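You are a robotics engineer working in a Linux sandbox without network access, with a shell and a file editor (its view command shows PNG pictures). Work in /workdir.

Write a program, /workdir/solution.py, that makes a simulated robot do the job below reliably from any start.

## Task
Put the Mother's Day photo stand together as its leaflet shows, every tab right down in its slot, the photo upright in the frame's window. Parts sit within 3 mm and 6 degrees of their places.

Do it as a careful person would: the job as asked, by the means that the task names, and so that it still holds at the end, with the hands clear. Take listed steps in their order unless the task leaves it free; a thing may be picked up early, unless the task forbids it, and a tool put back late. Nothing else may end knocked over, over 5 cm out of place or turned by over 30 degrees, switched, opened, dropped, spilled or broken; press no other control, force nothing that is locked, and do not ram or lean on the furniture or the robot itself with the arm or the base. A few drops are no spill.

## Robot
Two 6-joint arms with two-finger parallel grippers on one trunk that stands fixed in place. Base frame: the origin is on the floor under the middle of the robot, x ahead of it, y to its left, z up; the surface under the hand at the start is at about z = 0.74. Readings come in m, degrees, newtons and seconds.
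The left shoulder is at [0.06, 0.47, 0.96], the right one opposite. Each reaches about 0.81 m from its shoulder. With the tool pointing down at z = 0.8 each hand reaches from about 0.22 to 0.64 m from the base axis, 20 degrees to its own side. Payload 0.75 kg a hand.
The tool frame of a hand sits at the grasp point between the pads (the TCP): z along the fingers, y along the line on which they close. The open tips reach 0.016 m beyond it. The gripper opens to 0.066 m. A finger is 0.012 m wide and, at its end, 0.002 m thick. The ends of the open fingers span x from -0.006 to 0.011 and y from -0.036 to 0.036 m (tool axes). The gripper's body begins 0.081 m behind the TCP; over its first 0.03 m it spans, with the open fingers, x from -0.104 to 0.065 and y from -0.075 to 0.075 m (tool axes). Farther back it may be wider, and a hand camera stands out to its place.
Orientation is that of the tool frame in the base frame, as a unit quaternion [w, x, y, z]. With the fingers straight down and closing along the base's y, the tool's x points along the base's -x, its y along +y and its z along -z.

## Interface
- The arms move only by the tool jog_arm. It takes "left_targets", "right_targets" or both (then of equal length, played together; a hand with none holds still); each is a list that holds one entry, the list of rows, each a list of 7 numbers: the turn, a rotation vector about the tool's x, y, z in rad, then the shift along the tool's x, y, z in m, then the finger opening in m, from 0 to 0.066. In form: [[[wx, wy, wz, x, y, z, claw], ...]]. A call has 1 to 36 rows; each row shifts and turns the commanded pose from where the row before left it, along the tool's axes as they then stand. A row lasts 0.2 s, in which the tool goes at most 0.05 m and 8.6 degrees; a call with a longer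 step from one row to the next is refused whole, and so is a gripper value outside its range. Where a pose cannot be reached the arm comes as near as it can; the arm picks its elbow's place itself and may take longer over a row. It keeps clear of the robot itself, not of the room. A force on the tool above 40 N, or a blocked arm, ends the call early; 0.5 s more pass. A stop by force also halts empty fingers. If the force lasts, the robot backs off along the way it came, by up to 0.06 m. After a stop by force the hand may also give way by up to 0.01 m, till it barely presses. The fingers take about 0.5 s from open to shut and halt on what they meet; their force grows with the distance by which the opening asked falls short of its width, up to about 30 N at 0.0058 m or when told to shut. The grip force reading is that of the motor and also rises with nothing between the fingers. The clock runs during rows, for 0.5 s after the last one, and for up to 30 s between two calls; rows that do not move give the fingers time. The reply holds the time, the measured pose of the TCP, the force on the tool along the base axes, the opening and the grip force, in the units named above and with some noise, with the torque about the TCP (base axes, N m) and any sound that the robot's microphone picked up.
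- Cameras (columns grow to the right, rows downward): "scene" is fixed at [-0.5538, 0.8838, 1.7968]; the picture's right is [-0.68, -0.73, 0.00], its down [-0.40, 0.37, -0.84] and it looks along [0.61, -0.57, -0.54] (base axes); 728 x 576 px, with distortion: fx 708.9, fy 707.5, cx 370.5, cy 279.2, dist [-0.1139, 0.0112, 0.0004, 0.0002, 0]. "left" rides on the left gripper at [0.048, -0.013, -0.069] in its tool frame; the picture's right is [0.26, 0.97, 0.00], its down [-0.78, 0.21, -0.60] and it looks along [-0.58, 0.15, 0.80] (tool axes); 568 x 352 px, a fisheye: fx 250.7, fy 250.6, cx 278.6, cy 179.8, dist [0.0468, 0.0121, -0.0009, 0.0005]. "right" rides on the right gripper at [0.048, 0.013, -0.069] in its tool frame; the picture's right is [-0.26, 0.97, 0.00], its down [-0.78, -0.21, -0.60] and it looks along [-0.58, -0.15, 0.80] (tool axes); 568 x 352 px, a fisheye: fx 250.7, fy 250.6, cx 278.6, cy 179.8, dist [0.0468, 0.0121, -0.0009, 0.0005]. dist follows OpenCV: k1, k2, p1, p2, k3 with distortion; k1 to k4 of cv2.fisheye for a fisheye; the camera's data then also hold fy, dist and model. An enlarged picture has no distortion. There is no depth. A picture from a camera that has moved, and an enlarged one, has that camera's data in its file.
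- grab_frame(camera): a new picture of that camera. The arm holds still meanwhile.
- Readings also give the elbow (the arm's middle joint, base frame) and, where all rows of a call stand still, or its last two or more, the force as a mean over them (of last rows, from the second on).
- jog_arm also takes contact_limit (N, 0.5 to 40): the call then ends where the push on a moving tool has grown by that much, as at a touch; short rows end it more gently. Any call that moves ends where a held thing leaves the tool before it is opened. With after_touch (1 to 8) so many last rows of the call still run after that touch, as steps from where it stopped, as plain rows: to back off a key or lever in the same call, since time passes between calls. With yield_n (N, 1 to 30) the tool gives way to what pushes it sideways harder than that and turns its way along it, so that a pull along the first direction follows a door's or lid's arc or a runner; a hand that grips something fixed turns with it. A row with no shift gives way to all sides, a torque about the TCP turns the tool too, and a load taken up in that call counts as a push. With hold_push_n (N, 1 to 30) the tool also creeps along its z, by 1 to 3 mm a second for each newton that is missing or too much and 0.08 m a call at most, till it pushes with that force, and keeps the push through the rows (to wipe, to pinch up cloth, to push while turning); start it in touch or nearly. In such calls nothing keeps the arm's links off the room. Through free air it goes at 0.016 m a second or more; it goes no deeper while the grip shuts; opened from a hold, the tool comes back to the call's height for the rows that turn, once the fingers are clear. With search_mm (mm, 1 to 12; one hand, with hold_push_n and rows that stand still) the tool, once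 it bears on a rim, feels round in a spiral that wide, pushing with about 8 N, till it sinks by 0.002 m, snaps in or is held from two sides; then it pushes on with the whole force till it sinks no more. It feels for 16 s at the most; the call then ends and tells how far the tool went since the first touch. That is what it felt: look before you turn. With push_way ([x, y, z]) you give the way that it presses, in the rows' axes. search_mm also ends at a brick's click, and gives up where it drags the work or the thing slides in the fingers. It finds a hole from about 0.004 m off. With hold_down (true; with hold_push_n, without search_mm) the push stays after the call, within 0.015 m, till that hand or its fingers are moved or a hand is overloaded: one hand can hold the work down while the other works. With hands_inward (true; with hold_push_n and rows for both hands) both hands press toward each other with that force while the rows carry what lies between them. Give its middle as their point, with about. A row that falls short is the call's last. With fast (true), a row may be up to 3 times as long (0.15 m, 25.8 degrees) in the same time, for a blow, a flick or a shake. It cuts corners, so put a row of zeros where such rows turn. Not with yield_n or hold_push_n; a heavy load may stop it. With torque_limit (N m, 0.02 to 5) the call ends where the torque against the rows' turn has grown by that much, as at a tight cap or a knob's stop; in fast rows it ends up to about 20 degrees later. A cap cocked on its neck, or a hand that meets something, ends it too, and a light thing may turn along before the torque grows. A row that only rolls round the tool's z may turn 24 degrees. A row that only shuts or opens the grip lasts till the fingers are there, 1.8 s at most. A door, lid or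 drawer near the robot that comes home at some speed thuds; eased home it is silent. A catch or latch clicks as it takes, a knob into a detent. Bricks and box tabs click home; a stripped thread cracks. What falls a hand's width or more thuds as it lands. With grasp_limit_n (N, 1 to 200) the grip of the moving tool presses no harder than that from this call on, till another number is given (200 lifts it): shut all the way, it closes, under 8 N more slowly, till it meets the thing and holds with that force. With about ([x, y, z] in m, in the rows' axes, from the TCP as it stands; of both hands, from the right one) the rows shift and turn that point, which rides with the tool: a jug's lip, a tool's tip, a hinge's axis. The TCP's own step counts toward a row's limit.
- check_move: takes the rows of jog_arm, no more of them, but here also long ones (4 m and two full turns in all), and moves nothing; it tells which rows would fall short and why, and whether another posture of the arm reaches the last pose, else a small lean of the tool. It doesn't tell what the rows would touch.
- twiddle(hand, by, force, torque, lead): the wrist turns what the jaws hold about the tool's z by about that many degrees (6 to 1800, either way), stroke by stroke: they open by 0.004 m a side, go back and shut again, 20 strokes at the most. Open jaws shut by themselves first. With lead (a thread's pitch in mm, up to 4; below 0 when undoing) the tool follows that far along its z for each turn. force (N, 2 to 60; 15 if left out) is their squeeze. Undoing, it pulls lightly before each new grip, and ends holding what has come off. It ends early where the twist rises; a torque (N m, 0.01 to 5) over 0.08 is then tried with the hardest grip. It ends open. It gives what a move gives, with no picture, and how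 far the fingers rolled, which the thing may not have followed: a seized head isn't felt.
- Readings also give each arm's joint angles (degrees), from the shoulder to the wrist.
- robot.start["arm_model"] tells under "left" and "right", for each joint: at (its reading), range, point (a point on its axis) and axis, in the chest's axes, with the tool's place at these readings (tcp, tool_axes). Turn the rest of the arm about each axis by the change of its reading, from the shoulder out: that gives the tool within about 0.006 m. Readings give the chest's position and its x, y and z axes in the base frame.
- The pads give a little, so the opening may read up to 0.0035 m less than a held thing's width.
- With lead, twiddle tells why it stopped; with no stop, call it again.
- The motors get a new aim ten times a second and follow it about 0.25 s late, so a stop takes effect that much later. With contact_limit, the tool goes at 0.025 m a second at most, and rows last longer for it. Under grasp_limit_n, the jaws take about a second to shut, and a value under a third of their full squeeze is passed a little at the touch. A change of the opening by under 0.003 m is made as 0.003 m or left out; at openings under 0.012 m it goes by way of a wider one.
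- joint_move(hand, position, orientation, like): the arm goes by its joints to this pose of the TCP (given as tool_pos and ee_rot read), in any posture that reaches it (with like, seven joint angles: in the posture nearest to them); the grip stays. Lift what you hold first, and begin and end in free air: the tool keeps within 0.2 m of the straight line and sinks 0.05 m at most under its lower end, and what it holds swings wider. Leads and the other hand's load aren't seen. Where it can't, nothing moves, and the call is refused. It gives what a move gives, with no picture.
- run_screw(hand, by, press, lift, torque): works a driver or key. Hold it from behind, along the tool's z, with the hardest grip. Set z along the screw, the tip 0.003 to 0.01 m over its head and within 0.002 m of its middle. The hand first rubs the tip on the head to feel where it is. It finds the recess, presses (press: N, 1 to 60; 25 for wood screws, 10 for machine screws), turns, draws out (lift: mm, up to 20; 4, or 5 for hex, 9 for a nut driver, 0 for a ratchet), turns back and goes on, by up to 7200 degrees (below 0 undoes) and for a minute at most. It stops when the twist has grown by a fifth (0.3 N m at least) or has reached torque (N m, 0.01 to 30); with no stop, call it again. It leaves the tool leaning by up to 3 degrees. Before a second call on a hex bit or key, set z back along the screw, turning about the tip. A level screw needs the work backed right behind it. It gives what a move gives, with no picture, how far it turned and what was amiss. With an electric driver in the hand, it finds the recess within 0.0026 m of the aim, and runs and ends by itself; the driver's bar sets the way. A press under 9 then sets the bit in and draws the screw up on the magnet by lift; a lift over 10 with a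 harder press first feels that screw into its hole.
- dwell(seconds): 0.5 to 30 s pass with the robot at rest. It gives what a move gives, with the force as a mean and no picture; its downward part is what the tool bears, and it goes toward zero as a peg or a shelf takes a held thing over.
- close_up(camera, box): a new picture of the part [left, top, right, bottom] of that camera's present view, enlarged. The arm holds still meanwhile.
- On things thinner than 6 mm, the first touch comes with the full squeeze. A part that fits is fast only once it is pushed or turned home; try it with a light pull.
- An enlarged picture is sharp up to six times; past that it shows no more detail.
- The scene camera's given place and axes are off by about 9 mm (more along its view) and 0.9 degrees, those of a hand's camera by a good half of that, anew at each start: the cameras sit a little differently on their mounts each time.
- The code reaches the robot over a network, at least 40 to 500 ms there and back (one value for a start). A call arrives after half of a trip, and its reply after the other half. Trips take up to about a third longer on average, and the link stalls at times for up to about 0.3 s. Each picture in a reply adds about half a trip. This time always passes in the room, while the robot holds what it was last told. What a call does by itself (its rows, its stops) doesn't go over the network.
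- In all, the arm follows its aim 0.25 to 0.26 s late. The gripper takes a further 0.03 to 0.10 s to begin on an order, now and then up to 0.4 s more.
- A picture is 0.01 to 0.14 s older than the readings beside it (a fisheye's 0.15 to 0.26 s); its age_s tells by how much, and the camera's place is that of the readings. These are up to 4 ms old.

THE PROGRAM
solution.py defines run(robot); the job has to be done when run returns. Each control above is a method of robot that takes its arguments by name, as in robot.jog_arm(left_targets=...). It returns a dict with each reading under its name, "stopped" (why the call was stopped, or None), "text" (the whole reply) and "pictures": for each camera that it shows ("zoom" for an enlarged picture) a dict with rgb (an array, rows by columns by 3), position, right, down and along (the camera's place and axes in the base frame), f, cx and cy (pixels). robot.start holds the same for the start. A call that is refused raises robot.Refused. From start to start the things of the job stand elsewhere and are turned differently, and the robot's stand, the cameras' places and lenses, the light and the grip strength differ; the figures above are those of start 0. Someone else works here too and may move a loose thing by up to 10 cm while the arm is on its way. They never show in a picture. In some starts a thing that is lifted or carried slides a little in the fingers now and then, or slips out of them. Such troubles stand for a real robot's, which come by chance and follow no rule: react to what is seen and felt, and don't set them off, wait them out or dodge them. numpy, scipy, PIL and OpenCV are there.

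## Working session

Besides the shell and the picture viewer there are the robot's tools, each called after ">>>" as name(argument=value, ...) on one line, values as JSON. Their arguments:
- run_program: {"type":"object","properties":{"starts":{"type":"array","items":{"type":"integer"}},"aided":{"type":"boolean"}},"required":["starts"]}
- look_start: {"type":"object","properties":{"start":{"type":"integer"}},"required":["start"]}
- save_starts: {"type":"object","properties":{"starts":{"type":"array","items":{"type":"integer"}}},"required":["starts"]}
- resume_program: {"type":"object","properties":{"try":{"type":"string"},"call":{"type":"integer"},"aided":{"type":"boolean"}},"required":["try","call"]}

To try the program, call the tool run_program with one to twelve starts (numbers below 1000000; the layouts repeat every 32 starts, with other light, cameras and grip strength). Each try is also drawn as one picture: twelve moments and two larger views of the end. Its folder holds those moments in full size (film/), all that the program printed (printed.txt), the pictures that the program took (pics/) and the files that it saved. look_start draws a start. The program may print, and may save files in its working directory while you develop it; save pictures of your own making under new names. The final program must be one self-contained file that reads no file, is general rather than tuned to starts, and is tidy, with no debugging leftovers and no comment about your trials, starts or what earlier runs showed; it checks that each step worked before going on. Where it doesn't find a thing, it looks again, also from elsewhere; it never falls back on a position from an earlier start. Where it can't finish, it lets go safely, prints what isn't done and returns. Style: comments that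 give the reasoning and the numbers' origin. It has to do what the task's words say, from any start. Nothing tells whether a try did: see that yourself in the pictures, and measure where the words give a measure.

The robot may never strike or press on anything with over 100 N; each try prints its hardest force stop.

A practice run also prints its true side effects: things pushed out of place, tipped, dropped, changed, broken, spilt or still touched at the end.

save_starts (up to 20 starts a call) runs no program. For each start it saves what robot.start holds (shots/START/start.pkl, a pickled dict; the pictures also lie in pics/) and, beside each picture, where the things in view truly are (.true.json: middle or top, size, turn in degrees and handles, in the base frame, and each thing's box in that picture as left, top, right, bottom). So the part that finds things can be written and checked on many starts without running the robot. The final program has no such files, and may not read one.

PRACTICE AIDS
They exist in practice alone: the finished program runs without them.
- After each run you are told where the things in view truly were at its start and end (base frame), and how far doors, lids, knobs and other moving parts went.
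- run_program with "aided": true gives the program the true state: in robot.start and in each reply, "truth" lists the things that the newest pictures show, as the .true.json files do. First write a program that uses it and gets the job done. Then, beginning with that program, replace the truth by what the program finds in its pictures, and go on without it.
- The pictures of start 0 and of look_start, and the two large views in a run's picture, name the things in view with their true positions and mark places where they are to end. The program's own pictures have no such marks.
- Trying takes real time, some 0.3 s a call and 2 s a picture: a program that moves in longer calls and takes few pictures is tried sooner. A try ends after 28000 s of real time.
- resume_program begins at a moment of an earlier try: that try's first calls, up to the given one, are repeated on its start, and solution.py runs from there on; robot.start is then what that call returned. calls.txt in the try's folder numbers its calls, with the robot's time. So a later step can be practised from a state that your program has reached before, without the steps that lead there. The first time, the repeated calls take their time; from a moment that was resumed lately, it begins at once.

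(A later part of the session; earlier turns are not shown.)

```bash
cd /workdir && cat src/p0_head.py src/p1_shapes.py src/p2_kit.py
```

```text
"""Puts the Mother's Day photo stand together."""
import functools
import itertools

import cv2
import numpy as np
from scipy.optimize import least_squares
from scipy.spatial import ConvexHull
from scipy.spatial.transform import Rotation

MM = 1e-3
DEG = np.pi / 180
X, Y, Z = np.eye(3)


class Trouble(Exception):
    """A step did not go as it should."""


# ---------------------------------------------------------------- poses

def pose(turn=None, at=(0, 0, 0)):
    """A 4x4 pose from a rotation matrix and a position."""
    out = np.eye(4)
    if turn is not None:
        out[:3, :3] = turn
    out[:3, 3] = at
    return out


def shift(by):
    return pose(None, by)


def rot(vector):
    """The rotation matrix of a rotation vector."""
    return cv2.Rodrigues(np.asarray(vector, float))[0]


def rotvec(turn):
    return Rotation.from_matrix(turn[:3, :3]).as_rotvec()


def motion(step):
    """The pose of a step: a rotation vector, then a shift."""
    return pose(rot(step[:3]), step[3:])


def motions(steps):
    """The same for many steps."""
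    out = np.tile(np.eye(4), (len(steps), 1, 1))
    out[:, :3, :3], out[:, :3, 3] = Rotation.from_rotvec(steps[:, :3]).as_matrix(), steps[:, 3:]
    return out


def step_of(frame):
    return np.r_[rotvec(frame), frame[:3, 3]]


def inv(frame):
    return pose(frame[:3, :3].T, -frame[:3, :3].T @ frame[:3, 3])


def apply(frame, points):
    return np.asarray(points) @ frame[:3, :3].T + frame[:3, 3]


def norm(vectors):
    return np.linalg.norm(vectors, axis=-1)


def unit(vectors):
    return vectors / (norm(vectors)[..., None] + 1e-12)


def spread(degrees, mm):
    """The covariance of a step with these standard deviations."""
    return np.diag(np.r_[np.ones(3) * degrees * DEG, np.ones(3) * mm * MM] ** 2)


def adjoint(frame):
    """Takes a small step given in the frame's axes to the axes that the frame is given in."""
    turn = frame[:3, :3]
    return np.block([[turn, np.zeros((3, 3))], [np.cross(frame[:3, 3], turn.T).T, turn]])


# ---------------------------------------------------------------- shapes

# What the surfaces look like under white light (red, green, blue), read off close-ups.
COLOURS = {
    'unknown': (128, 128, 128), 'mat': (153, 165, 169), 'table': (200, 164, 111), 'wood': (159, 131, 91),
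    'mint': (190, 220, 194), 'flutes': (66, 57, 40), 'card': (98, 77, 51), 'teal': (23, 43, 45),
    'red': (135, 52, 50), 'pink': (149, 89, 103), 'navy': (34, 31, 40), 'gold': (116, 87, 34),
    'straw': (169, 149, 105), 'soil': (91, 73, 60), 'box': (116, 113, 106), 'paper': (200, 195, 181),
    'green': (52, 78, 42)}
PAINT = {name: index for index, name in enumerate(COLOURS)}


class Solid:
    """The convex hull of some points, given in mm. Without a colour it is a hole."""

    def __init__(self, points, colour=None):
        self.points = np.asarray(points, float) * MM
        self.paint = PAINT[colour] if colour else -1
        hull = ConvexHull(self.points)
        self.triangles, self.normals = self.points[hull.simplices], hull.equations[:, :3]
        self.planes = hull.equations[np.unique(hull.equations.round(5), axis=0, return_index=True)[1]]
        self.edges = []
        for face, neighbours in enumerate(hull.neighbors):
            for corner, other in enumerate(neighbours):
                normals = hull.equations[[face, other], :3]
                if other > face and normals[0] @ normals[1] < 0.9999:
                    self.edges.append(np.r_[self.points[np.delete(hull.simplices[face], corner)], normals])


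def block(xs, ys, zs, colour=None):
    return Solid(list(itertools.product(xs, ys, zs)), colour)


def span(middle, size):
    return middle - size / 2, middle + size / 2


def plate(thickness, outline, colour=None):
    """A convex outline of (y, z) points, drawn out along x."""
    return Solid([(x, y, z) for x in span(0, thickness) for y, z in outline], colour)


def mirrored(half):
    return [(side * y, z) for y, z in half for side in (1, -1)]


def circle(radius, sides):
    """A polygon that runs as far outside the circle as inside it."""
    angles = (np.arange(sides) + 0.5) * 2 * np.pi / sides
    return np.c_[np.cos(angles), np.sin(angles)] * radius * 3 / (1 + 2 * np.cos(np.pi / sides))


def lathe(profile, colour=None, sides=16, x=0, y=0):
    """A convex profile of (radius, z) points, turned about z."""
    return Solid([(x + u, y + v, z) for radius, z in profile for u, v in circle(radius, sides)], colour)


class Shape:
    """A union of solids less some holes. `marks` are points along all edges, `pitch` mm apart, and `margin`
    is how many mm other things should keep off the shape."""

    def __init__(self, *parts, pitch=1.5, margin=0):
        self.pitch, self.margin = pitch * MM, margin * MM
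        self.solids = [part for part in parts if part.paint >= 0]
        parts = self.solids + [part for part in parts if part.paint < 0]
        self.planes = np.vstack([part.planes for part in parts])
        self.first = np.cumsum([0] + [len(part.planes) for part in parts])
        self.paints = np.array([solid.paint for solid in self.solids])
        self.corners = np.vstack([solid.points for solid in self.solids])
        self.low, self.high = self.corners.min(0), self.corners.max(0)
        marks = []
        for start, end, *normals in (edge for part in parts for edge in part.edges):
            count = int(np.ceil(norm(end - start) / self.pitch))
            marks += [(start + (end - start) * (i + 0.5) / count, unit(end - start), *normals)
                      for i in range(count)]
        self.marks = np.array(marks)

    def cast(self, origin, rays):
        """Distance, paint and surface normal where each ray first meets the shape."""
        slope = rays @ self.planes[:, :3].T + 1e-12
        meet = -(self.planes[:, :3] @ origin + self.planes[:, 3]) / slope
        enter = np.maximum.reduceat(np.where(slope < 0, meet, -9), self.first[:-1], axis=1)
        leave = np.minimum.reduceat(np.where(slope > 0, meet, 9), self.first[:-1], axis=1)
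        count = len(self.solids)
        depth = enter[:, :count]
        for hole in range(count, enter.shape[1]):
            inside = (enter[:, [hole]] - 1e-6 < depth) & (depth < leave[:, [hole]])
            depth = np.where(inside, leave[:, [hole]], depth)
        depth = np.where((depth > 0) & (depth < leave[:, :count] - 1e-6), depth, 9)
        nearest = depth.min(1)
        face = np.abs(meet - nearest[:, None]).argmin(1)
        facing = -np.sign(slope[np.arange(len(rays)), face])
        return nearest, self.paints[depth.argmin(1)], self.planes[face, :3] * facing[:, None]

    def distance(self, points):
        """A lower bound of each point's distance from the solids."""
        count = len(self.solids)
        planes = self.planes[:self.first[count]]
        return np.maximum.reduceat(points @ planes[:, :3].T + planes[:, 3], self.first[:count], axis=1).min(1)

    def skin(self):
        """Points spread evenly over the surface, two pitches apart, with their normals and paints."""
        points, normals, paints = [], [], []
        for solid in self.solids:
            first, sides = solid.triangles[:, 0], solid.triangles[:, 1:] - solid.triangles[:, :1]
            area = np.cumsum(norm(np.cross(sides[:, 0], sides[:, 1]))) / 2 / (2 * self.pitch) ** 2
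            face = np.searchsorted(area, np.arange(0.5, area[-1]))
            share = np.outer(np.arange(len(face)) + 0.5, (0.7549, 0.5698)) % 1  # fills a square evenly
            share = np.where(share.sum(1, keepdims=True) > 1, 1 - share, share)
            points.append(first[face] + (share[..., None] * sides[face]).sum(1))
            normals.append(solid.normals[face])
            paints += [solid.paint] * len(face)
        points, normals = np.vstack(points), np.vstack(normals)
        outer = self.distance(points + normals * 1e-5) > 0
        return points[outer], normals[outer], np.array(paints)[outer]

    def dots(self):
        """The points by which the shape's distance from others is judged."""
        points = np.r_[self.corners, self.marks[:, 0], self.skin[0]]
        return points[np.unique(points // (2 * self.pitch), axis=0, return_index=True)[1]]


class Body:
    """A shape at a pose in the board's frame."""

    def __init__(self, name, shape, at):
        self.name, self.shape = name, shape
        self.put(at)

    def put(self, at):
        self.pose, corners = at, apply(at, self.shape.corners)
        self.low, self.high = corners.min(0) - self.shape.margin, corners.max(0) + self.shape.margin


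def clearance(movers, obstacles, most=0.015):
    """The least gap between two sets of bodies beyond their margins, or `most` if it is wider than that."""
    lows, highs = (np.array([getattr(body, end) for body in obstacles]) for end in ('low', 'high'))
    for mover in movers:
        for index in np.flatnonzero(np.maximum(lows - mover.high, mover.low - highs).max(1) < most):
            shape = obstacles[index].shape
            margin = mover.shape.margin + shape.margin
            dots = apply(inv(obstacles[index].pose) @ mover.pose, mover.shape.dots)
            outside = np.maximum(shape.low - dots, dots - shape.high).clip(0)
            outside = np.sqrt(outside ** 2 @ np.ones(3))
            near = outside <= max(most + margin, 0)
            if near.any():
                gaps = np.maximum(shape.distance(dots[near]), np.where(outside > 0, outside, -9)[near])
                most = min(most, gaps.min() - margin)
    return most


def cast(bodies, origin, rays):
    """Distance (9 for none), paint, normal and body index of what each ray meets."""
    depth, paint = np.full(len(rays), 9.0), np.zeros(len(rays), int)
    normal, owner = np.zeros((len(rays), 3)), np.full(len(rays), -1)
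    for index, body in enumerate(bodies):
        start, local = apply(inv(body.pose), origin), rays @ body.pose[:3, :3] + 1e-12
        low, high = (body.shape.low - start) / local, (body.shape.high - start) / local
        enter = np.maximum(np.minimum(low, high).max(1), 0)
        near = np.flatnonzero((enter < np.maximum(low, high).min(1)) & (enter < depth))
        if len(near):
            far, paints, normals = body.shape.cast(start, local[near])
            front = far < depth[near]
            hit = near[front]
            depth[hit], paint[hit], owner[hit] = far[front], paints[front], index
            normal[hit] = normals[front] @ body.pose[:3, :3].T
    return depth, paint, normal, owner



# ---------------------------------------------------------------- the kit
# All sizes are the kit's own, in mm, measured in close-ups. The board's frame has its origin on the floor
# under the middle of the slotted base, x toward the leaflet and z up.

TABLE_TOP, MAT_TOP, RACK_TOP = 740, 749, 763
TAB, POCKET = 13, 6.5  # the depth of the slots, and of the pocket for the planter

# Middle and size, along x and y.
SLOTS = {
    'strut': (34, 55, 22.45, 7.2), 'frame': (8, 55, 10.95, 60.45), 'dress': (22, -60, 7.15, 26.45),
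    'left': (-35, 93, 6.45, 16.45), 'middle': (-35, 56, 6.45, 16.45), 'right': (-35, 19, 6.45, 16.45),
    'planter': (-31, -87, 24.45, 54.45)}
RACKS = [(-5, -265, 30, 200), (70, -335, 60, 34), (85, -235, 34, 80), (85, 265, 34, 150), (0, 265, 30, 110),
         (-85, 265, 30, 120)]


def slab(x, y, depth, width, zs, colour=None):
    return block(span(x, depth), span(y, width), zs, colour)


def spot(x, y, z):
    return shift(np.array([x, y, z]) * MM)


BOARD = [Body(name, shape, np.eye(4)) for name, shape in [
    ('mat', Shape(slab(-40, 0, 340, 760, (MAT_TOP - 0.02, MAT_TOP), 'mat'),
                  slab(-40, 0, 340, 760, (TABLE_TOP, MAT_TOP - 0.02), 'card'), pitch=5)),
    ('rack', Shape(slab(-90, -265, 26, 160, (MAT_TOP, 767), 'wood'), pitch=2.5)),
    *[('rack', Shape(slab(*plan, (MAT_TOP, RACK_TOP), 'wood'), pitch=2.5)) for plan in RACKS]]]
MAT = BOARD[0]
ROOM = [Body('table', Shape(block((-250, 590), (-640, 610), (710, TABLE_TOP), 'table'), pitch=500), np.eye(4)),
        Body('wall', Shape(block((-900, 590), (-740, -640), (0, 2000), 'unknown'), pitch=500, margin=10),
             np.eye(4))]

# An A3 sheet that leans on its stand; the origin is the middle of its lower edge.
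LEAFLET = Shape(Solid([(x, y, z) for y in (-210, 210) for x, z in ((0, 0), (135, 265), (137, 265), (2, 0))], 'paper'),
                Solid([(x, y, z) for y in (-205, 205) for x, z in ((3, 0), (137, 260), (193, 0))], 'unknown'),
                pitch=8, margin=6)


def tab(thickness, width, height, colour):
    """A tab with its end at z = 0. Its corners are cut off by 1.5 mm, but nothing leads it in across its thickness."""
    return plate(thickness, mirrored([(width / 2 - 1.5, 0), (width / 2, 1.5), (width / 2, height)]), colour)


def cutout(thickness, colour, *outlines, shoulder=TAB):
    """Flat convex pieces, with z counted from the shoulder above the tab."""
    return [plate(thickness, [(y, z + shoulder) for y, z in outline], colour) for outline in outlines]


def both_sides(outline):
    return [[(side * y, z) for y, z in outline] for side in (1, -1)]


class Grip:
    """The tool's pose in a part's frame, the part's width there, the opening to ask for, and how much worse than
    the best grip it is."""

    def __init__(self, tool, width, shut, cost):
        self.tool, self.width, self.shut, self.cost = tool, width, shut, cost


def grips(point, line, width, past, cost=0.0, shut=0.0):
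    """The grips that close on a point along a line, the tips `past` mm beyond it, from all sides round that line."""
    found = []
    for angle, side in itertools.product(np.arange(-180, 180, 7.5), (1, -1)):
        along = rot(line * angle * DEG) @ unit(line * line[2] - Z)
        turn = np.c_[np.cross(side * line, along), side * line, along]
        tool = pose(turn, (np.array(point) + along * past) * MM) @ shift(-FINGERTIP)
        found.append(Grip(tool, width * MM, shut * MM, cost + (angle / 100) ** 2))
    return found


class Kind:
    """A kind of part. Its frame has z up, as it stands at last, and the origin at the end that goes in first.

    carry: how far in the hand has to lead it, if less than all the way; turns: how many turns about z leave it
    the same; aside: how far before its place it is brought down; firm: whether flat faces square it in the pads;
    rests: how it lies on a table, as a turn in degrees and the origin's height."""

    def __init__(self, solids, holds=(), carry=TAB, turns=1, aside=0, firm=True, rests=()):
        self.shape, self.carry, self.aside, self.firm = Shape(*solids), carry * MM, aside * MM, firm
        self.rise = self.carry + 0.025  # how far it goes straight up or down at its places
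        self.turns = np.array([pose(rot(Z * 2 * np.pi * i / turns)) for i in range(turns)])
        self.rests = [pose(rot(turn * DEG), Z * height * MM) for turn, height in rests]
        self.middle = (self.shape.low + self.shape.high) / 2
        self.grips = sum(holds, [])[::min(turns, 2)]  # half a turn of the part does for half a turn of the hand


def rose(stem, colour, rest):
    """The paper gives by 1 mm for each N and is spoilt at about 5 N, which a limit on the grip's force would pass
    at the touch. So the fingers are asked for an opening that makes 2 N."""
    return Kind([lathe([(1.1, 0), (2, 2), (2, stem)], 'green', 10), lathe([(2, stem), (9.5, stem + 4.5)], 'green'),
                 lathe([(8.7, stem + 4.5), (10, stem + 18)], colour)],
                [grips((0, 0, stem + 11), Y, 19, 4, shut=14), grips((0, 0, stem - 9), Y, 4, 3, cost=4, shut=1.8)],
                carry=14, turns=24, firm=False, rests=[rest])


FINGERTIP = np.array([2.5, 0, 16]) * MM  # the middle of the fingers' ends, in the tool's frame

BASE = Kind(
    [slab(0, 0, 110, 250, (19.98, 20), 'mint'), slab(0, 0, 110, 250, (0, 19.98), 'flutes'),
     *[slab(*plan, (20 - (POCKET if name == 'planter' else TAB), 20)) for name, plan in SLOTS.items()]])
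BASE_RIM = Kind(  # the strip in front of the planter's pocket
    [slab(-49.1, -87, 11.8, 54, (20 - POCKET, 20), 'mint')], [grips((-49.1, -87, 18), X, 11.8, 1)], carry=0)
STRUT = Kind(
    [Solid([(x, y, z) for y in span(0, 6.7) for x, z in outline], 'card') for outline in (
        mirrored([(9.5, 0), (11, 1.5), (11, TAB)]), [(-20, TAB), (18, TAB), (18, 19), (-12, 98), (-20, 98)])],
    [grips((-5, 0, 48), Y, 6.7, 5), grips((-12, 0, 75), Y, 6.7, 5, 0.4), grips((-15, 0, 89), Y, 6.7, 4, 0.7)])
FRAME = Kind(
    [tab(10.5, 60, TAB, 'teal'), slab(0, 0, 10.5, 113, (TAB, TAB + 150), 'teal'),
     slab(-2.75, 0, 9, 68.5, (TAB + 23, TAB + 127)), slab(0, 0, 3.5, 80.7, (TAB + 14, TAB + 150))],
    [grips((0, y, TAB + 138), X, 10.5, 6, abs(y) / 30) for y in (0, -25, 25)], aside=10)
PHOTO = Kind(
    [tab(2.4, 80, 122, 'paper'), slab(-1.2, 0, 0.04, 73.2, (5, 117), 'unknown')],
    [grips((0, y, 108), X, 2.4, 6, abs(y) / 30) for y in (0, -25, 25)], carry=92)
CREST = Kind(
    [tab(3.05, 80, 11, 'card'), slab(0, 0, 10.5, 90, (11, 18), 'teal'),
     *cutout(6, 'red', *both_sides([(0, 7), (4.5, 7), *(circle(12, 24) + (11, 30))]), shoulder=11)],
    [grips((0, 0, 35), X, 6, 6), *[grips((0, y, 42), X, 6, 5, 0.6) for y in (15, -15)]], carry=11)
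DRESS = Kind(
    [tab(6.7, 26, TAB, 'navy'), lathe([(3, TAB + 158), (3, TAB + 166), (1.8, TAB + 168)], 'wood', 12),
     *cutout(6.7, 'navy', *map(mirrored, (
         [(23, 0), (23, 5), (6.5, 12)], [(6.5, 12), (6.5, 44)],
         [(33.4, 44), (33.3, 57), (31.3, 72), (27, 85), (20.5, 97.5), (12.7, 109)],
         [(12.7, 109), (13.2, 116)], [(13.2, 116), (16.7, 129), (17.7, 136)],
         [(17.7, 136), (22.2, 143), (15, 147.5), (7.3, 150)], [(7.3, 150), (7.3, 158)]))),
     *[slab(-4.8, 0, 3, width, span(TAB + z, 3.6), 'unknown') for width, z in ((60, 49), (24, 109))]],  # pearls
    [grips((0, 0, TAB + 75), X, 6.7, 6), grips((0, 0, TAB + 130), X, 6.7, 6, 0.6)])
HAT = Kind(
    [lathe([(21.5, 0), (21.5, 1.1), (11, 2.2)], 'straw', 32), lathe([(11, 2.2), (11, 6.2)], 'pink'),
     lathe([(10.6, 6.2), (10.2, 13), (7.8, 15.8)], 'straw')],
    [grips((0, 0, 11), Y, 21, 3.5, shut=16)], carry=10, turns=24, firm=False, rests=[(0 * Y, 0)])  # about 13 N
LETTER_M = Kind(
    [tab(6, 16, TAB, 'gold'),
     *cutout(6, 'gold', mirrored([(16, 0), (16, 4)]), *both_sides([(9, 4), (16, 4), (16, 32), (9, 32)]),
             *both_sides([(0, 8.5), (9, 21), (9, 32), (8, 32), (0, 19.5)]))],
    [grips((0, 0, TAB + 20), Y, 32, 5), grips((0, 0, TAB + 27), Y, 32, 4, 0.3), grips((0, 0, TAB + 16), X, 6, 4, 0.2)])
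LETTER_O = Kind(
    [tab(6, 16, TAB, 'gold'), *cutout(6, 'gold', mirrored([(16, 0), (16, 4)]), circle(15.25, 32) + (0, 17)),
     *cutout(7, None, circle(1, 24) * (7.5, 8.5) + (0, 17))],
    [grips((0, 0, TAB + 17), Y, 30.5, 5), grips((0, 0, TAB + 29), X, 6, 5, 0.2)])
PLANTER = Kind(
    [slab(0, 0, 22.9, 52.9, (0, 1.5), 'box'), slab(0, 0, 24, 54, (1.5, 18), 'box'),
     slab(0, 0, 24, 54, (18, 23), 'pink'), slab(0, 0, 24, 54, (23, 27.98), 'box'),
     slab(0, 0, 24, 54, (27.98, 28), 'soil'), *[lathe([(2.3, 8), (2.3, 28)], None, 12, 0, y) for y in (-17, 0, 17)]],
    [grips((0, 0, 21), X, 24, 5, shut=19), grips((0, 0, 20), Y, 54, 5, 0.3, shut=49.5)],  # about 20 N
    carry=POCKET, turns=2, rests=[(0 * Y, 0), (90 * Y, 12)])
SHORT_ROSE = rose(34, 'pink', (86 * Y, 6.5))
TALL_ROSE = rose(56, 'red', (83 * Y, 1.5))


class Socket:
    """A place for a part: its pose in the host's frame when it is about to go in, and how far down it then goes."""

    def __init__(self, host, at, depth=0):
        self.host, self.at, self.depth = host, at, depth * MM

    def pose(self, sunk=0.0):
        return self.host.pose @ shift(-Z * min(sunk, self.depth)) @ self.at

    @property
    def seat(self):
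        return self.pose(self.depth)


class Part(Body):
    """A part of the kit. `home` is the socket that it belongs in, `visited` are all that it may be in, and `socket`
    is the one that it has been seen in. Unless it is `known`, its pose means nothing."""

    def __init__(self, name, kind, home, start=None):
        super().__init__(name, kind.shape, start.seat if start else np.eye(4))
        self.kind, self.home, self.socket, self.known = kind, home, start, bool(start)
        self.visited, self.doubted = [socket for socket in (home, start) if socket], False

    @property
    def middle(self):
        return apply(self.pose, self.kind.middle)

    def settle(self):
        """Notes which socket the part is in, by the task's own measure less a little for that of the cameras."""
        offs = [(socket, inv(socket.seat) @ self.pose) for socket in self.visited if socket.depth]
        self.socket = next((socket for socket, off in offs
                            if norm(off[:3, 3]) < 2.5 * MM and off[2, 2] > np.cos(5.5 * DEG)), None)


def slot(base, name, yaw=0):
    return Socket(base, spot(*SLOTS[name][:2], 20) @ pose(rot(Z * yaw * DEG)), POCKET if name == 'planter' else TAB)


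def rack(x, y, depth=TAB):
    return Socket(MAT, spot(x, y, RACK_TOP), depth)


def kit():
    """The parts in the leaflet's order. Those that come in a rack stand there as they will in the stand."""
    base = Part('base', BASE, None, Socket(MAT, spot(0, 0, MAT_TOP)))
    frame = Part('frame', FRAME, slot(base, 'frame'), rack(85, 265))
    dress = Part('dress form', DRESS, slot(base, 'dress'), rack(85, -235))
    planter = Part('planter', PLANTER, slot(base, 'planter'))
    return [base,
            Part('strut', STRUT, slot(base, 'strut'), rack(70, -335)),
            frame,
            Part('photo', PHOTO, Socket(frame, spot(0, 0, TAB + 150), 136), rack(0, 265, 14)),
            Part('heart crest', CREST, Socket(frame, spot(0, 0, TAB + 150), 11), rack(-85, 265, 11)),
            dress,
            Part('hat', HAT, Socket(dress, spot(0, 0, TAB + 168), 10)),
            # The O goes first: there is no room for fingers round it between the two Ms.
            Part('letter O', LETTER_O, slot(base, 'middle'), rack(-5, -330)),
            Part('left letter M', LETTER_M, slot(base, 'left'), rack(-5, -265)),
            Part('right letter M', LETTER_M, slot(base, 'right'), rack(-5, -200)),
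            planter,
            Part('first short rose', SHORT_ROSE, Socket(planter, spot(0, 17, 28), 20)),
            Part('second short rose', SHORT_ROSE, Socket(planter, spot(0, -17, 28), 20)),
            Part('tall rose', TALL_ROSE, Socket(planter, spot(0, 0, 28), 20))]
```

```bash
cd /workdir && cat src/p3_vision.py
```

```text
# ---------------------------------------------------------------- vision

def tone(rgb):
    """Brightness and two hue ratios as logarithms, so that exposure and colour cast only add to them."""
    red, green, blue = np.moveaxis(np.log(np.asarray(rgb, np.float32) + 10), -1, 0)
    return np.stack([(red + green + blue) / 3, red - green, blue - green], -1)


TONES = tone(list(COLOURS.values()))


def mismatch(tones, paint):
    """How unlike the paint the tones are, as a sum of squared deviations. Shade changes brightness much
    and hue little."""
    slack = 0.045 + 0.13 * np.abs(TONES[paint]) + 0.04 * (TONES[paint][..., :1] < 4.3)
    slack[..., 0] = 0.6
    return (((tones - TONES[paint]) / slack) ** 2).sum(-1)


class Picture:
    """An image with its lens."""

    def __init__(self, data):
        self.rgb = np.asarray(data['rgb'], np.float32)
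        self.focal = np.array([data['f'], data.get('fy', data['f'])])
        self.centre = np.array([data['cx'], data['cy']])
        self.size = np.array(self.rgb.shape[1::-1])
        self.model = data.get('model')
        self.tint = np.zeros(3, np.float32)
        # The lens as a table from the angle off the axis to the radius in the image.
        self.angles = np.linspace(0, 1.5 if self.model != 'radial' else 0.9, 3000)
        self.radii = self.angles if self.model == 'fisheye' else np.tan(self.angles)
        if self.model:
            terms = data['dist'][:4 if self.model == 'fisheye' else 2]
            self.radii = self.radii * np.polyval([*terms[::-1], 1], self.radii ** 2)

    def project(self, points):
        off = norm(points[..., :2]) + 1e-12
        radius = np.interp(np.arctan2(off, points[..., 2]), self.angles, self.radii, right=50)
        return points[..., :2] * (radius / off)[..., None] * self.focal + self.centre

    def rays(self, pixels):
        flat = (pixels - self.centre) / self.focal
        angle = np.interp(norm(flat), self.radii, self.angles)[..., None]
        return np.concatenate([unit(flat) * np.sin(angle), np.cos(angle)], -1)

    def shows(self, pixels, border=3):
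        inside = ((pixels > border) & (pixels < self.size - 1 - border)).all(-1)
        if self.model == 'fisheye':  # black outside a circle of about 280 px
            inside &= norm(pixels - self.centre) < 278 - border
        return inside

    def box_round(self, points):
        """The square for a close-up of the points, or None if they don't show. A sixth of the width is the
        smallest that still adds detail."""
        pixels = self.project(points)
        pixels = pixels[self.shows(pixels)]
        if not len(pixels):
            return None
        half = np.clip(np.ptp(pixels, axis=0).max() / 2 + 8, self.size[0] / 12, 110)
        middle = ((pixels.min(0) + pixels.max(0)) / 2).clip(half, self.size - half)
        return [int(value) for value in (*(middle - half), *(middle + half))]

    def sample(self, pixels):
        return cv2.remap(self.rgb, pixels.astype(np.float32), None, cv2.INTER_CUBIC,
                         borderMode=cv2.BORDER_REPLICATE).clip(0, 255)

    def grid(self, step):
        return np.stack(np.meshgrid(*[np.arange(step // 2, n, step) for n in self.size]), -1).astype(float)


class View:
    """Pictures from one camera pose, and the robot's own parts as they stood then."""

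    def __init__(self, pictures, at, robot_parts=()):
        self.pictures, self.pose, self.robot_parts = pictures, at, list(robot_parts)

    def moved(self, by):
        return View(self.pictures, by @ self.pose,
                    [Body(body.name, body.shape, by @ body.pose) for body in self.robot_parts])

    def cast(self, picture, pixels, bodies):
        return cast(list(bodies) + self.robot_parts, self.pose[:3, 3],
                    picture.rays(pixels.reshape(-1, 2)) @ self.pose[:3, :3].T)

    def balance(self, bodies):
        """Takes each picture's exposure and colour cast from the large, known surfaces."""
        for picture in self.pictures:
            pixels = picture.grid(16)
            paint = self.cast(picture, pixels, bodies)[1]
            known = np.isin(paint, [PAINT['mat'], PAINT['table']]) & picture.shows(pixels).ravel()
            if known.sum() > 30:
                picture.tint = np.median((tone(picture.sample(pixels)).reshape(-1, 3) - TONES[paint])[known], 0)
            else:
                picture.tint = self.pictures[0].tint


class Edges:
    """The edge points of some bodies that a picture should show, and how well the picture matches each of
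    them at every offset across its edge."""

    def __init__(self, view, picture, targets, others, reach, spacing):
        self.view, self.picture, self.reach = view, picture, reach
        self.points, self.along, self.owner = self.outline(targets)
        self.keep(picture.shows(self.pixels()), 'points', 'along', 'owner')
        self.start = self.pixels()
        ahead = picture.project(apply(inv(view.pose), self.points + self.along * 1e-4))
        self.across = unit(ahead - self.start)[:, ::-1] * (1, -1)
        self.paints = np.zeros((len(self.points), 2), int)
        self.score = np.zeros((len(self.points), 2 * reach + 1))
        self.offset = self.score.copy()
        if len(self.points):
            self.thin_out(spacing)
            self.keep_visible(list(targets) + [body for body in others if body not in targets])
        if len(self.points):
            self.match()

    def keep(self, which, *names):
        for name in names or ('points', 'along', 'owner', 'start', 'across', 'paints', 'score', 'offset'):
            setattr(self, name, getattr(self, name)[which])

    def pixels(self, moved=np.eye(4)):
        return self.picture.project(apply(inv(self.view.pose) @ moved, self.points))

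    def outline(self, targets):
        """Silhouette edges, and creases that face the camera."""
        points, along, owner = [], [], []
        for index, body in enumerate(targets):
            at, way, one, two = body.shape.marks.transpose(1, 0, 2)
            sight = apply(inv(body.pose), self.view.pose[:3, 3]) - at
            front = (one * sight).sum(1) > 0, (two * sight).sum(1) > 0
            shown = (front[0] != front[1]) | (front[0] & ((one * two).sum(1) < 0.6))
            points.append(apply(body.pose, at[shown]))
            along.append(way[shown] @ body.pose[:3, :3].T)
            owner += [index] * shown.sum()
        return np.vstack(points), np.vstack(along), np.array(owner, int)

    def thin_out(self, spacing):
        """One point for each stretch of an edge; edges that coincide in the picture count once."""
        steep = np.abs(self.across[:, 0]) > 0.707
        far = norm(self.points - self.view.pose[:3, 3])
        line = (np.cross(self.points, self.along) * np.sign(self.along @ (3.1, 1.7, 1))[:, None] / (0.5 * MM))
        cells = np.c_[np.where(steep, self.start[:, 1], self.start[:, 0]) // spacing, line.round(), steep]
        order = np.argsort(far)
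        self.keep(order[np.unique(cells[order], axis=0, return_index=True)[1]])

    def keep_visible(self, bodies):
        """Looks just past each point on both sides: an edge shows where the two sides differ, nothing hides
        the point, and no other edge runs so close that the two blur into one."""
        steps = np.array([-2.5, -0.6, 0.6, 2.5])[:, None, None]
        depth, paint, normal, _ = (found.reshape(4, len(self.points), *found.shape[1:]) for found in
                                   self.view.cast(self.picture, self.start + steps * self.across, bodies))
        far = norm(self.points - self.view.pose[:3, 3])
        slack = 0.7 * MM + 3 * far / self.picture.focal[0]
        bent = (normal[:-1] * normal[1:]).sum(-1) < 0.6
        differ = (paint[1] != paint[2]) | bent[1]
        exposed = (depth[1:3].min(0) > far - 3 * slack) & (np.abs(depth[1:3] - far).min(0) < slack)
        alone = (paint[0] == paint[1]) & (paint[2] == paint[3])
        self.paints = paint[1:3].T
        self.keep(differ & exposed & alone)

    def profiles(self):
        """The colours along a line across each edge, averaged over a few pixels along the edge."""
        offsets = np.arange(-self.reach - 3, self.reach + 4)
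        line = self.start[:, None] + offsets[:, None] * self.across[:, None]
        ahead = self.across[:, None, ::-1] * (1, -1)
        rgb = np.mean([self.picture.sample(line + step * ahead) for step in (-2, -1, 0, 1, 2)], 0)
        return rgb, self.picture.shows(line[:, 3:-3], 2)

    def match(self):
        rgb, shown = self.profiles()
        slope = norm(rgb[:, 3:-1] - rgb[:, 1:-3])
        contrast = norm(rgb[:, 4:-2] - rgb[:, 2:-4]) / (norm(rgb[:, 3:-3]) + 60)
        tones = tone((rgb[:, 1:] + rgb[:, :-1]) / 2) - self.picture.tint
        score = shown * contrast ** 2 / (contrast ** 2 + 0.05 ** 2)
        for side, paint in zip((tones[:, :-5], tones[:, 5:]), self.paints.T[..., None]):
            score *= np.where(paint > 0, 1 / (1 + (mismatch(side, paint) / 10) ** 2), 0.8)
        # Only the slope's peaks count; a parabola places them between the pixels.
        before, here, after = slope[:, :-2], slope[:, 1:-1], slope[:, 2:]
        self.score = score * ((here > before) & (here >= after))
        between = (after - before) / (2 * np.maximum(2 * here - before - after, 1e-9))
        self.offset = np.arange(-self.reach, self.reach + 1) + between.clip(-0.5, 0.5)

    def shifts(self, moved):
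        return ((self.pixels(moved) - self.start) * self.across).sum(1)

    def slopes(self, frame, step):
        """How far each point has gone across its edge after a step in the frame, and the derivative of that."""
        moves = [frame @ motion(step + nudge) @ inv(frame) for nudge in np.r_[np.zeros((1, 6)), np.eye(6) * 1e-5]]
        shifts = np.array([self.shifts(moved) for moved in moves])
        return shifts[0], (shifts[1:] - shifts[0]).T / 1e-5


class Fit:
    """Finds the rigid motion of some bodies that lays their edges on those in the views.

    The motion is sought as a step in `frame` with the covariance `prior`. Afterwards `moved` is that motion
    in the board's frame, `info` the inverse covariance that the pictures alone give the step, and `share`
    the part of the expected edge points that was found."""

    def __init__(self, views, targets, others, frame, prior, spacing=7):
        self.views, self.targets, self.others, self.frame = views, targets, others, frame
        self.spacing, self.prior = spacing, prior
        self.step, self.info = np.zeros(6), np.zeros((6, 6))
        self.share, self.count, self.found = 0.0, 0, 0.0
        for doubt, widths in ((1, (3, 2, 1.2)), (0, (1.5, 1, 0.7, 0.7))):
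            self.gather(doubt)
            if self.count < 8:
                break
            if doubt:
                self.search()
            for width in widths:
                self.refine(width)

    @property
    def moved(self):
        return self.frame @ motion(self.step) @ inv(self.frame)

    def gather(self, doubt):
        """Collects the edges at the present step, looking as far to their sides as the prior asks."""
        self.origin = self.step.copy()
        targets = [Body(body.name, body.shape, self.moved @ body.pose) for body in self.targets]
        others = [body for body in self.others if body not in self.targets]
        sigma = np.sqrt(np.diag(self.prior))
        self.edges = []
        for view in self.views:
            nearest = min(self.targets, key=lambda body: norm(body.pose[:3, 3] - view.pose[:3, 3]))
            far = max(norm(nearest.pose[:3, 3] - view.pose[:3, 3]), 0.08)
            lever = min(norm(apply(nearest.pose, nearest.shape.corners) - self.frame[:3, 3]).max() / far, 1)
            angle = 2.5 * np.hypot(sigma[:3].max() * lever, sigma[3:].max() / min(far, 0.2))
            for picture in view.pictures:
                reach = int(min(4 + doubt * angle * picture.focal[0], 70))
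                self.edges.append(Edges(view, picture, targets, others, reach, self.spacing))
        self.edges = [edges for edges in self.edges if len(edges.points)]
        self.count = sum(len(edges.points) for edges in self.edges)

    def slopes(self, edges):
        """The edges were gathered at the step `origin`; this is how they lie at the present one."""
        return edges.slopes(self.frame @ motion(self.origin), step_of(inv(motion(self.origin)) @ motion(self.step)))

    def search(self):
        """Draws steps from the prior, keeps those that match best and draws again round them, ever closer.
        This gets past neighbouring edges, at which a mere descent would stop."""
        random = np.random.default_rng(0)
        stride = self.count // 350 + 1
        slopes = [self.slopes(edges)[1][::stride] for edges in self.edges]
        root = np.linalg.cholesky(self.prior)
        sway = np.vstack(slopes) @ root
        strength, axes = np.linalg.eigh(sway.T @ sway / len(sway))
        draws = random.normal(size=(2500, 6))
        draws[0] = 0
        for width in np.geomspace(max(np.sqrt(strength.sum()) / 3.5, 1.5), 1.2, 7):
            total = 0
            for edges, slope in zip(self.edges, slopes):
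                gaps = np.subtract.outer(*[np.arange(edges.score.shape[1])] * 2)
                near = np.exp(-gaps ** 2 * 2 / width ** 2)
                table = np.pad((edges.score[::stride] ** 4 @ near) ** 0.25, ((0, 0), (1, 1)))
                index = (draws @ (slope @ root).T + edges.reach + 1.5).clip(0, table.shape[1] - 1).astype(int)
                total = total + table[np.arange(len(slope)), index].sum(1)
            best = draws[np.argsort((draws ** 2).sum(1) * 0.004 - total / len(sway))[:30]]
            scatter = np.minimum(0.5 * width / np.sqrt(strength + 1e-9), 0.5)
            draws = np.r_[best, best.repeat(25, 0) + random.normal(size=(750, 6)) * scatter @ axes.T]
        self.step = root @ best[0]

    def refine(self, width):
        """One Gauss-Newton step toward the nearest good edge of each point."""
        info, pull, self.found = np.zeros((6, 6)), np.zeros(6), 0.0
        for edges in self.edges:
            shifts, slope = self.slopes(edges)
            misses = edges.offset - shifts[:, None]
            scale = max(edges.picture.focal[0] / 500, 1)  # the shapes are no finer in a close-up
            weights = edges.score / (1 + (misses / (width * scale)) ** 2) ** 2
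            pick = np.arange(len(shifts)), weights.argmax(1)
            edges.miss, edges.weight = misses[pick], weights[pick]
            edges.hit = (np.abs(edges.miss) < 1.2 * scale) & (edges.score[pick] > 0.15)
            # Neighbouring points err alike, so each counts as good to a pixel only.
            info += slope.T * edges.weight @ slope / scale ** 2
            pull += slope.T @ (edges.weight * edges.miss) / scale ** 2
            self.found += edges.hit.sum()
        stiffness = np.linalg.inv(self.prior)
        self.step = self.step + np.linalg.solve(info + stiffness, pull - stiffness @ self.step)
        self.info, self.share = info, self.found / self.count


class Evidence:
    """For each pixel of a picture, how much better each paint explains it than the known bodies do."""

    def __init__(self, view, picture, bodies):
        self.view, self.picture, self.maps = view, picture, {}
        pixels = picture.grid(4)
        depth, paint = (found.reshape(pixels.shape[:2]) for found in view.cast(picture, pixels, bodies)[:2])
        self.depth = np.where(picture.shows(pixels), depth, 0)
        self.tones = tone(cv2.GaussianBlur(picture.rgb, None, 0.6)) - picture.tint
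        self.known = np.full(self.tones.shape[:2], 99, np.float32)
        for index in np.unique(paint):  # near a border, the paint of either side will do
            near = cv2.resize(cv2.dilate(np.uint8(paint == index), np.ones((3, 3))), tuple(picture.size)) > 0
            self.known[near] = np.minimum(self.known[near], mismatch(self.tones[near], index) if index else -1)

    def odds(self, paint):
        """Logarithmic, and bounded both ways, so that no few pixels decide."""
        if paint not in self.maps:
            likely = np.exp(-mismatch(self.tones, paint) / 2) + 0.02
            self.maps[paint] = np.log(likely / (np.exp(-self.known / 2) + 0.02)) * (self.known >= 0) * bool(paint)
        return self.maps[paint]

    def score(self, shape, poses):
        """The mean odds over the shape's skin, for each of its poses."""
        points, normals, paints = (column[::len(column) // 130 + 1] for column in shape.skin)
        seen = inv(self.view.pose) @ poses
        turns = seen[:, :3, :3].transpose(0, 2, 1)
        points = points @ turns + seen[:, None, :3, 3]
        far = norm(points)
        column, row = (self.picture.project(points) + 0.5).clip(0, self.picture.size - 4).astype(int).transpose(2, 0, 1)
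        weight = -((normals @ turns * points).sum(-1) / far).clip(None, 0)
        weight *= far < self.depth[row // 4, column // 4] * 1.03
        return sum((self.odds(paint)[row[:, paints == paint], column[:, paints == paint]]
                    * weight[:, paints == paint]).sum(1) for paint in set(paints)) * 4 / len(paints)


def lattice(xs, ys, z, yaws):
    """Level poses at all pairings of these places (mm) and turns (degrees)."""
    turns = np.array([pose(rot(Z * yaw * DEG)) for yaw in yaws])
    return (np.array([spot(x, y, z) for x in xs for y in ys])[:, None] @ turns).reshape(-1, 4, 4)


def level_spread(degrees, mm):
    """The covariance of a step for something that stays flat on the table."""
    return spread(np.array([0.01, 0.01, degrees]), np.array([mm, mm, 0.01]))


def climb(score, poses, about, doubt):
    """Keeps the best of some poses, scatters new ones round them by turns about a point, and so on, ever closer."""
    random = np.random.default_rng(0)
    for shrink in np.geomspace(1, 0.15, 8):
        best = poses[np.argsort(-score(poses))[:12]]
        steps = random.normal(size=(len(best) * 25, 6)) * np.sqrt(np.diag(doubt)) * shrink
        poses = np.r_[best, best.repeat(25, 0) @ shift(about) @ motions(steps) @ shift(-about)]
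    return poses[score(poses).argmax()]


def find_board(view, parts):
    """The scene camera's view as it stands in the board's frame, or None. The board is found by its colours
    first, and then by its edges."""
    bodies = BOARD + [part for part in parts if part.known]
    poses = lattice(range(320, 650, 15), range(-255, 260, 15), 0, range(-24, 25, 6))
    for _ in range(3):  # each round knows the colour cast better
        evidence = Evidence(view, view.pictures[0], [Body('table', ROOM[0].shape, shift(X * 0.5))])
        guess = poses[sum(evidence.score(body.shape, poses @ body.pose) for body in bodies
                          if body.name in ('base', 'mat', 'frame')).argmax()]
        seen = view.moved(inv(guess))
        seen.balance(bodies + ROOM)
        fit = Fit([seen], bodies, ROOM, spot(0, 0, MAT_TOP), spread(np.array([1, 1, 3]), 12), spacing=4)
        if fit.share > 0.6:
            return seen.moved(inv(fit.moved))
    return None


def lock_on(view, bodies, doubt):
    """Roughly places a view whose pose is in too much doubt to go by edges: it lays the patches of colour that the
    bodies should show on those in the picture."""
    picture = view.pictures[0]
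    pixels = picture.grid(4)
    depth, paint, _, owner = view.cast(picture, pixels, bodies)
    free = picture.shows(pixels) & (owner < len(bodies)).reshape(pixels.shape[:2])
    tones = tone(picture.sample(pixels)) - picture.tint
    liking = np.array([1 / (1 + mismatch(tones, index) / 3) for index in range(len(TONES))])
    liking = (liking - 0.4) * free
    chosen = np.concatenate([some[::len(some) // 150 + 1] for some in
                             (np.flatnonzero(paint == index) for index in range(1, len(TONES)))])
    points = picture.rays(pixels.reshape(-1, 2)[chosen]) * depth[chosen, None]

    def score(poses):
        seen = picture.project(points @ poses[:, :3, :3].transpose(0, 2, 1) + poses[:, None, :3, 3])
        column, row = (seen.clip(0, picture.size - 1) // 4).astype(int).transpose(2, 0, 1)
        return liking[paint[chosen], row, column].sum(1) / (free[row, column].sum(1) + 50)

    guesses = motions(np.random.default_rng(0).multivariate_normal(np.zeros(6), doubt, 2000))
    best = climb(score, guesses, np.median(points, 0), spread(2, 7))
    return view.moved(view.pose @ inv(best) @ inv(view.pose))


def buried(points):
    """How far the points lie under the mat's or the table's top."""
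    over_mat = ((points > MAT.low + 3 * MM) & (points < MAT.high - 3 * MM))[..., :2].all(-1)
    return (np.where(over_mat, MAT_TOP, TABLE_TOP) * MM - points[..., 2]).clip(0)


def sightings(kind, evidence, bodies, places):
    """Poses in which a part of this kind shows, each with a merit. Its main colour is sought over the places
    first; where that shows, the whole part is turned and shifted till its colours and then its edges fit."""
    points, _, paints = kind.shape.skin
    main = np.bincount(paints).argmax()
    heart = points[paints == main].mean(0)
    blob = Shape(slab(0, 0, 12, 12, (2, 14), list(COLOURS)[main]), pitch=4)
    warmth = np.array([seen.score(blob, places) for seen in evidence])
    total, found = warmth.sum(0), []
    # It may lie as it does on a level top, or lean on something in any way.
    choices = (np.array([pose(rot(Z * yaw * DEG) @ rest[:3, :3]) for rest in kind.rests for yaw in range(0, 360, 4)]),
               motions(np.c_[Rotation.random(500, random_state=0).as_rotvec(), np.zeros((500, 3))]))
    for _ in range(6):
        index = total.argmax()
        if total[index] <= 0:
            break
        place = places[index, :3, 3] + Z * 0.011
        total[norm(places[:, :2, 3] - place[:2]) < 0.025] = 0
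        best = [evidence[i] for i in np.argsort([norm(seen.view.pose[:3, 3] - place) for seen in evidence])
                if warmth[i, index]][:7]

        def score(poses):
            corners = kind.shape.corners[::3] @ poses[:, :3, :3].transpose(0, 2, 1) + poses[:, None, :3, 3]
            return (sum(seen.score(kind.shape, poses) for seen in best) / (len(best) + 1)
                    - (buried(corners).max(1) / 0.015) ** 2)

        for turns in choices:
            at = shift(place) @ turns[0] @ shift(-heart)
            for doubt in spread(15, 6), spread(8, 3):  # a thin stem tells the turn only once the place is right
                at = climb(score, np.r_[[at], shift(apply(at, heart)) @ turns @ shift(-heart)], heart, doubt)
            for doubt in spread(6, 2), spread(3, 1):
                fit = Fit([seen.view for seen in best], [Body('part', kind.shape, at)], bodies, at @ shift(heart),
                          doubt, 3)
                at = fit.moved @ at
            if buried(apply(at, kind.shape.corners)).max() < 4 * MM:
                found.append(((fit.found / (fit.count + 20) - 0.45) * max(score(at[None])[0] + 0.3, 0), at))
            note('  sighting', list(COLOURS)[main], apply(at, kind.middle) / MM, len(best), fit.share, fit.count, score(at[None])[0])  #D
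    return found


def find_leaflet(views, bodies):
    """The leaflet as an obstacle. It is sought all along the strip behind the mat; if its edges aren't found,
    it is taken to fill all of that."""
    fits = [Fit(views, [Body('leaflet', LEAFLET, at)], bodies, at, level_spread(5, 18), spacing=5)
            for at in lattice([185], range(-125, 126, 50), TABLE_TOP, (-6, 6))]
    fit = max(fits, key=lambda fit: fit.share)
    places = [fit.moved @ fit.frame] if fit.share > 0.6 else [spot(135, y, TABLE_TOP) for y in (-120, 120)]
    return [Body('leaflet', LEAFLET, at) for at in places]
```

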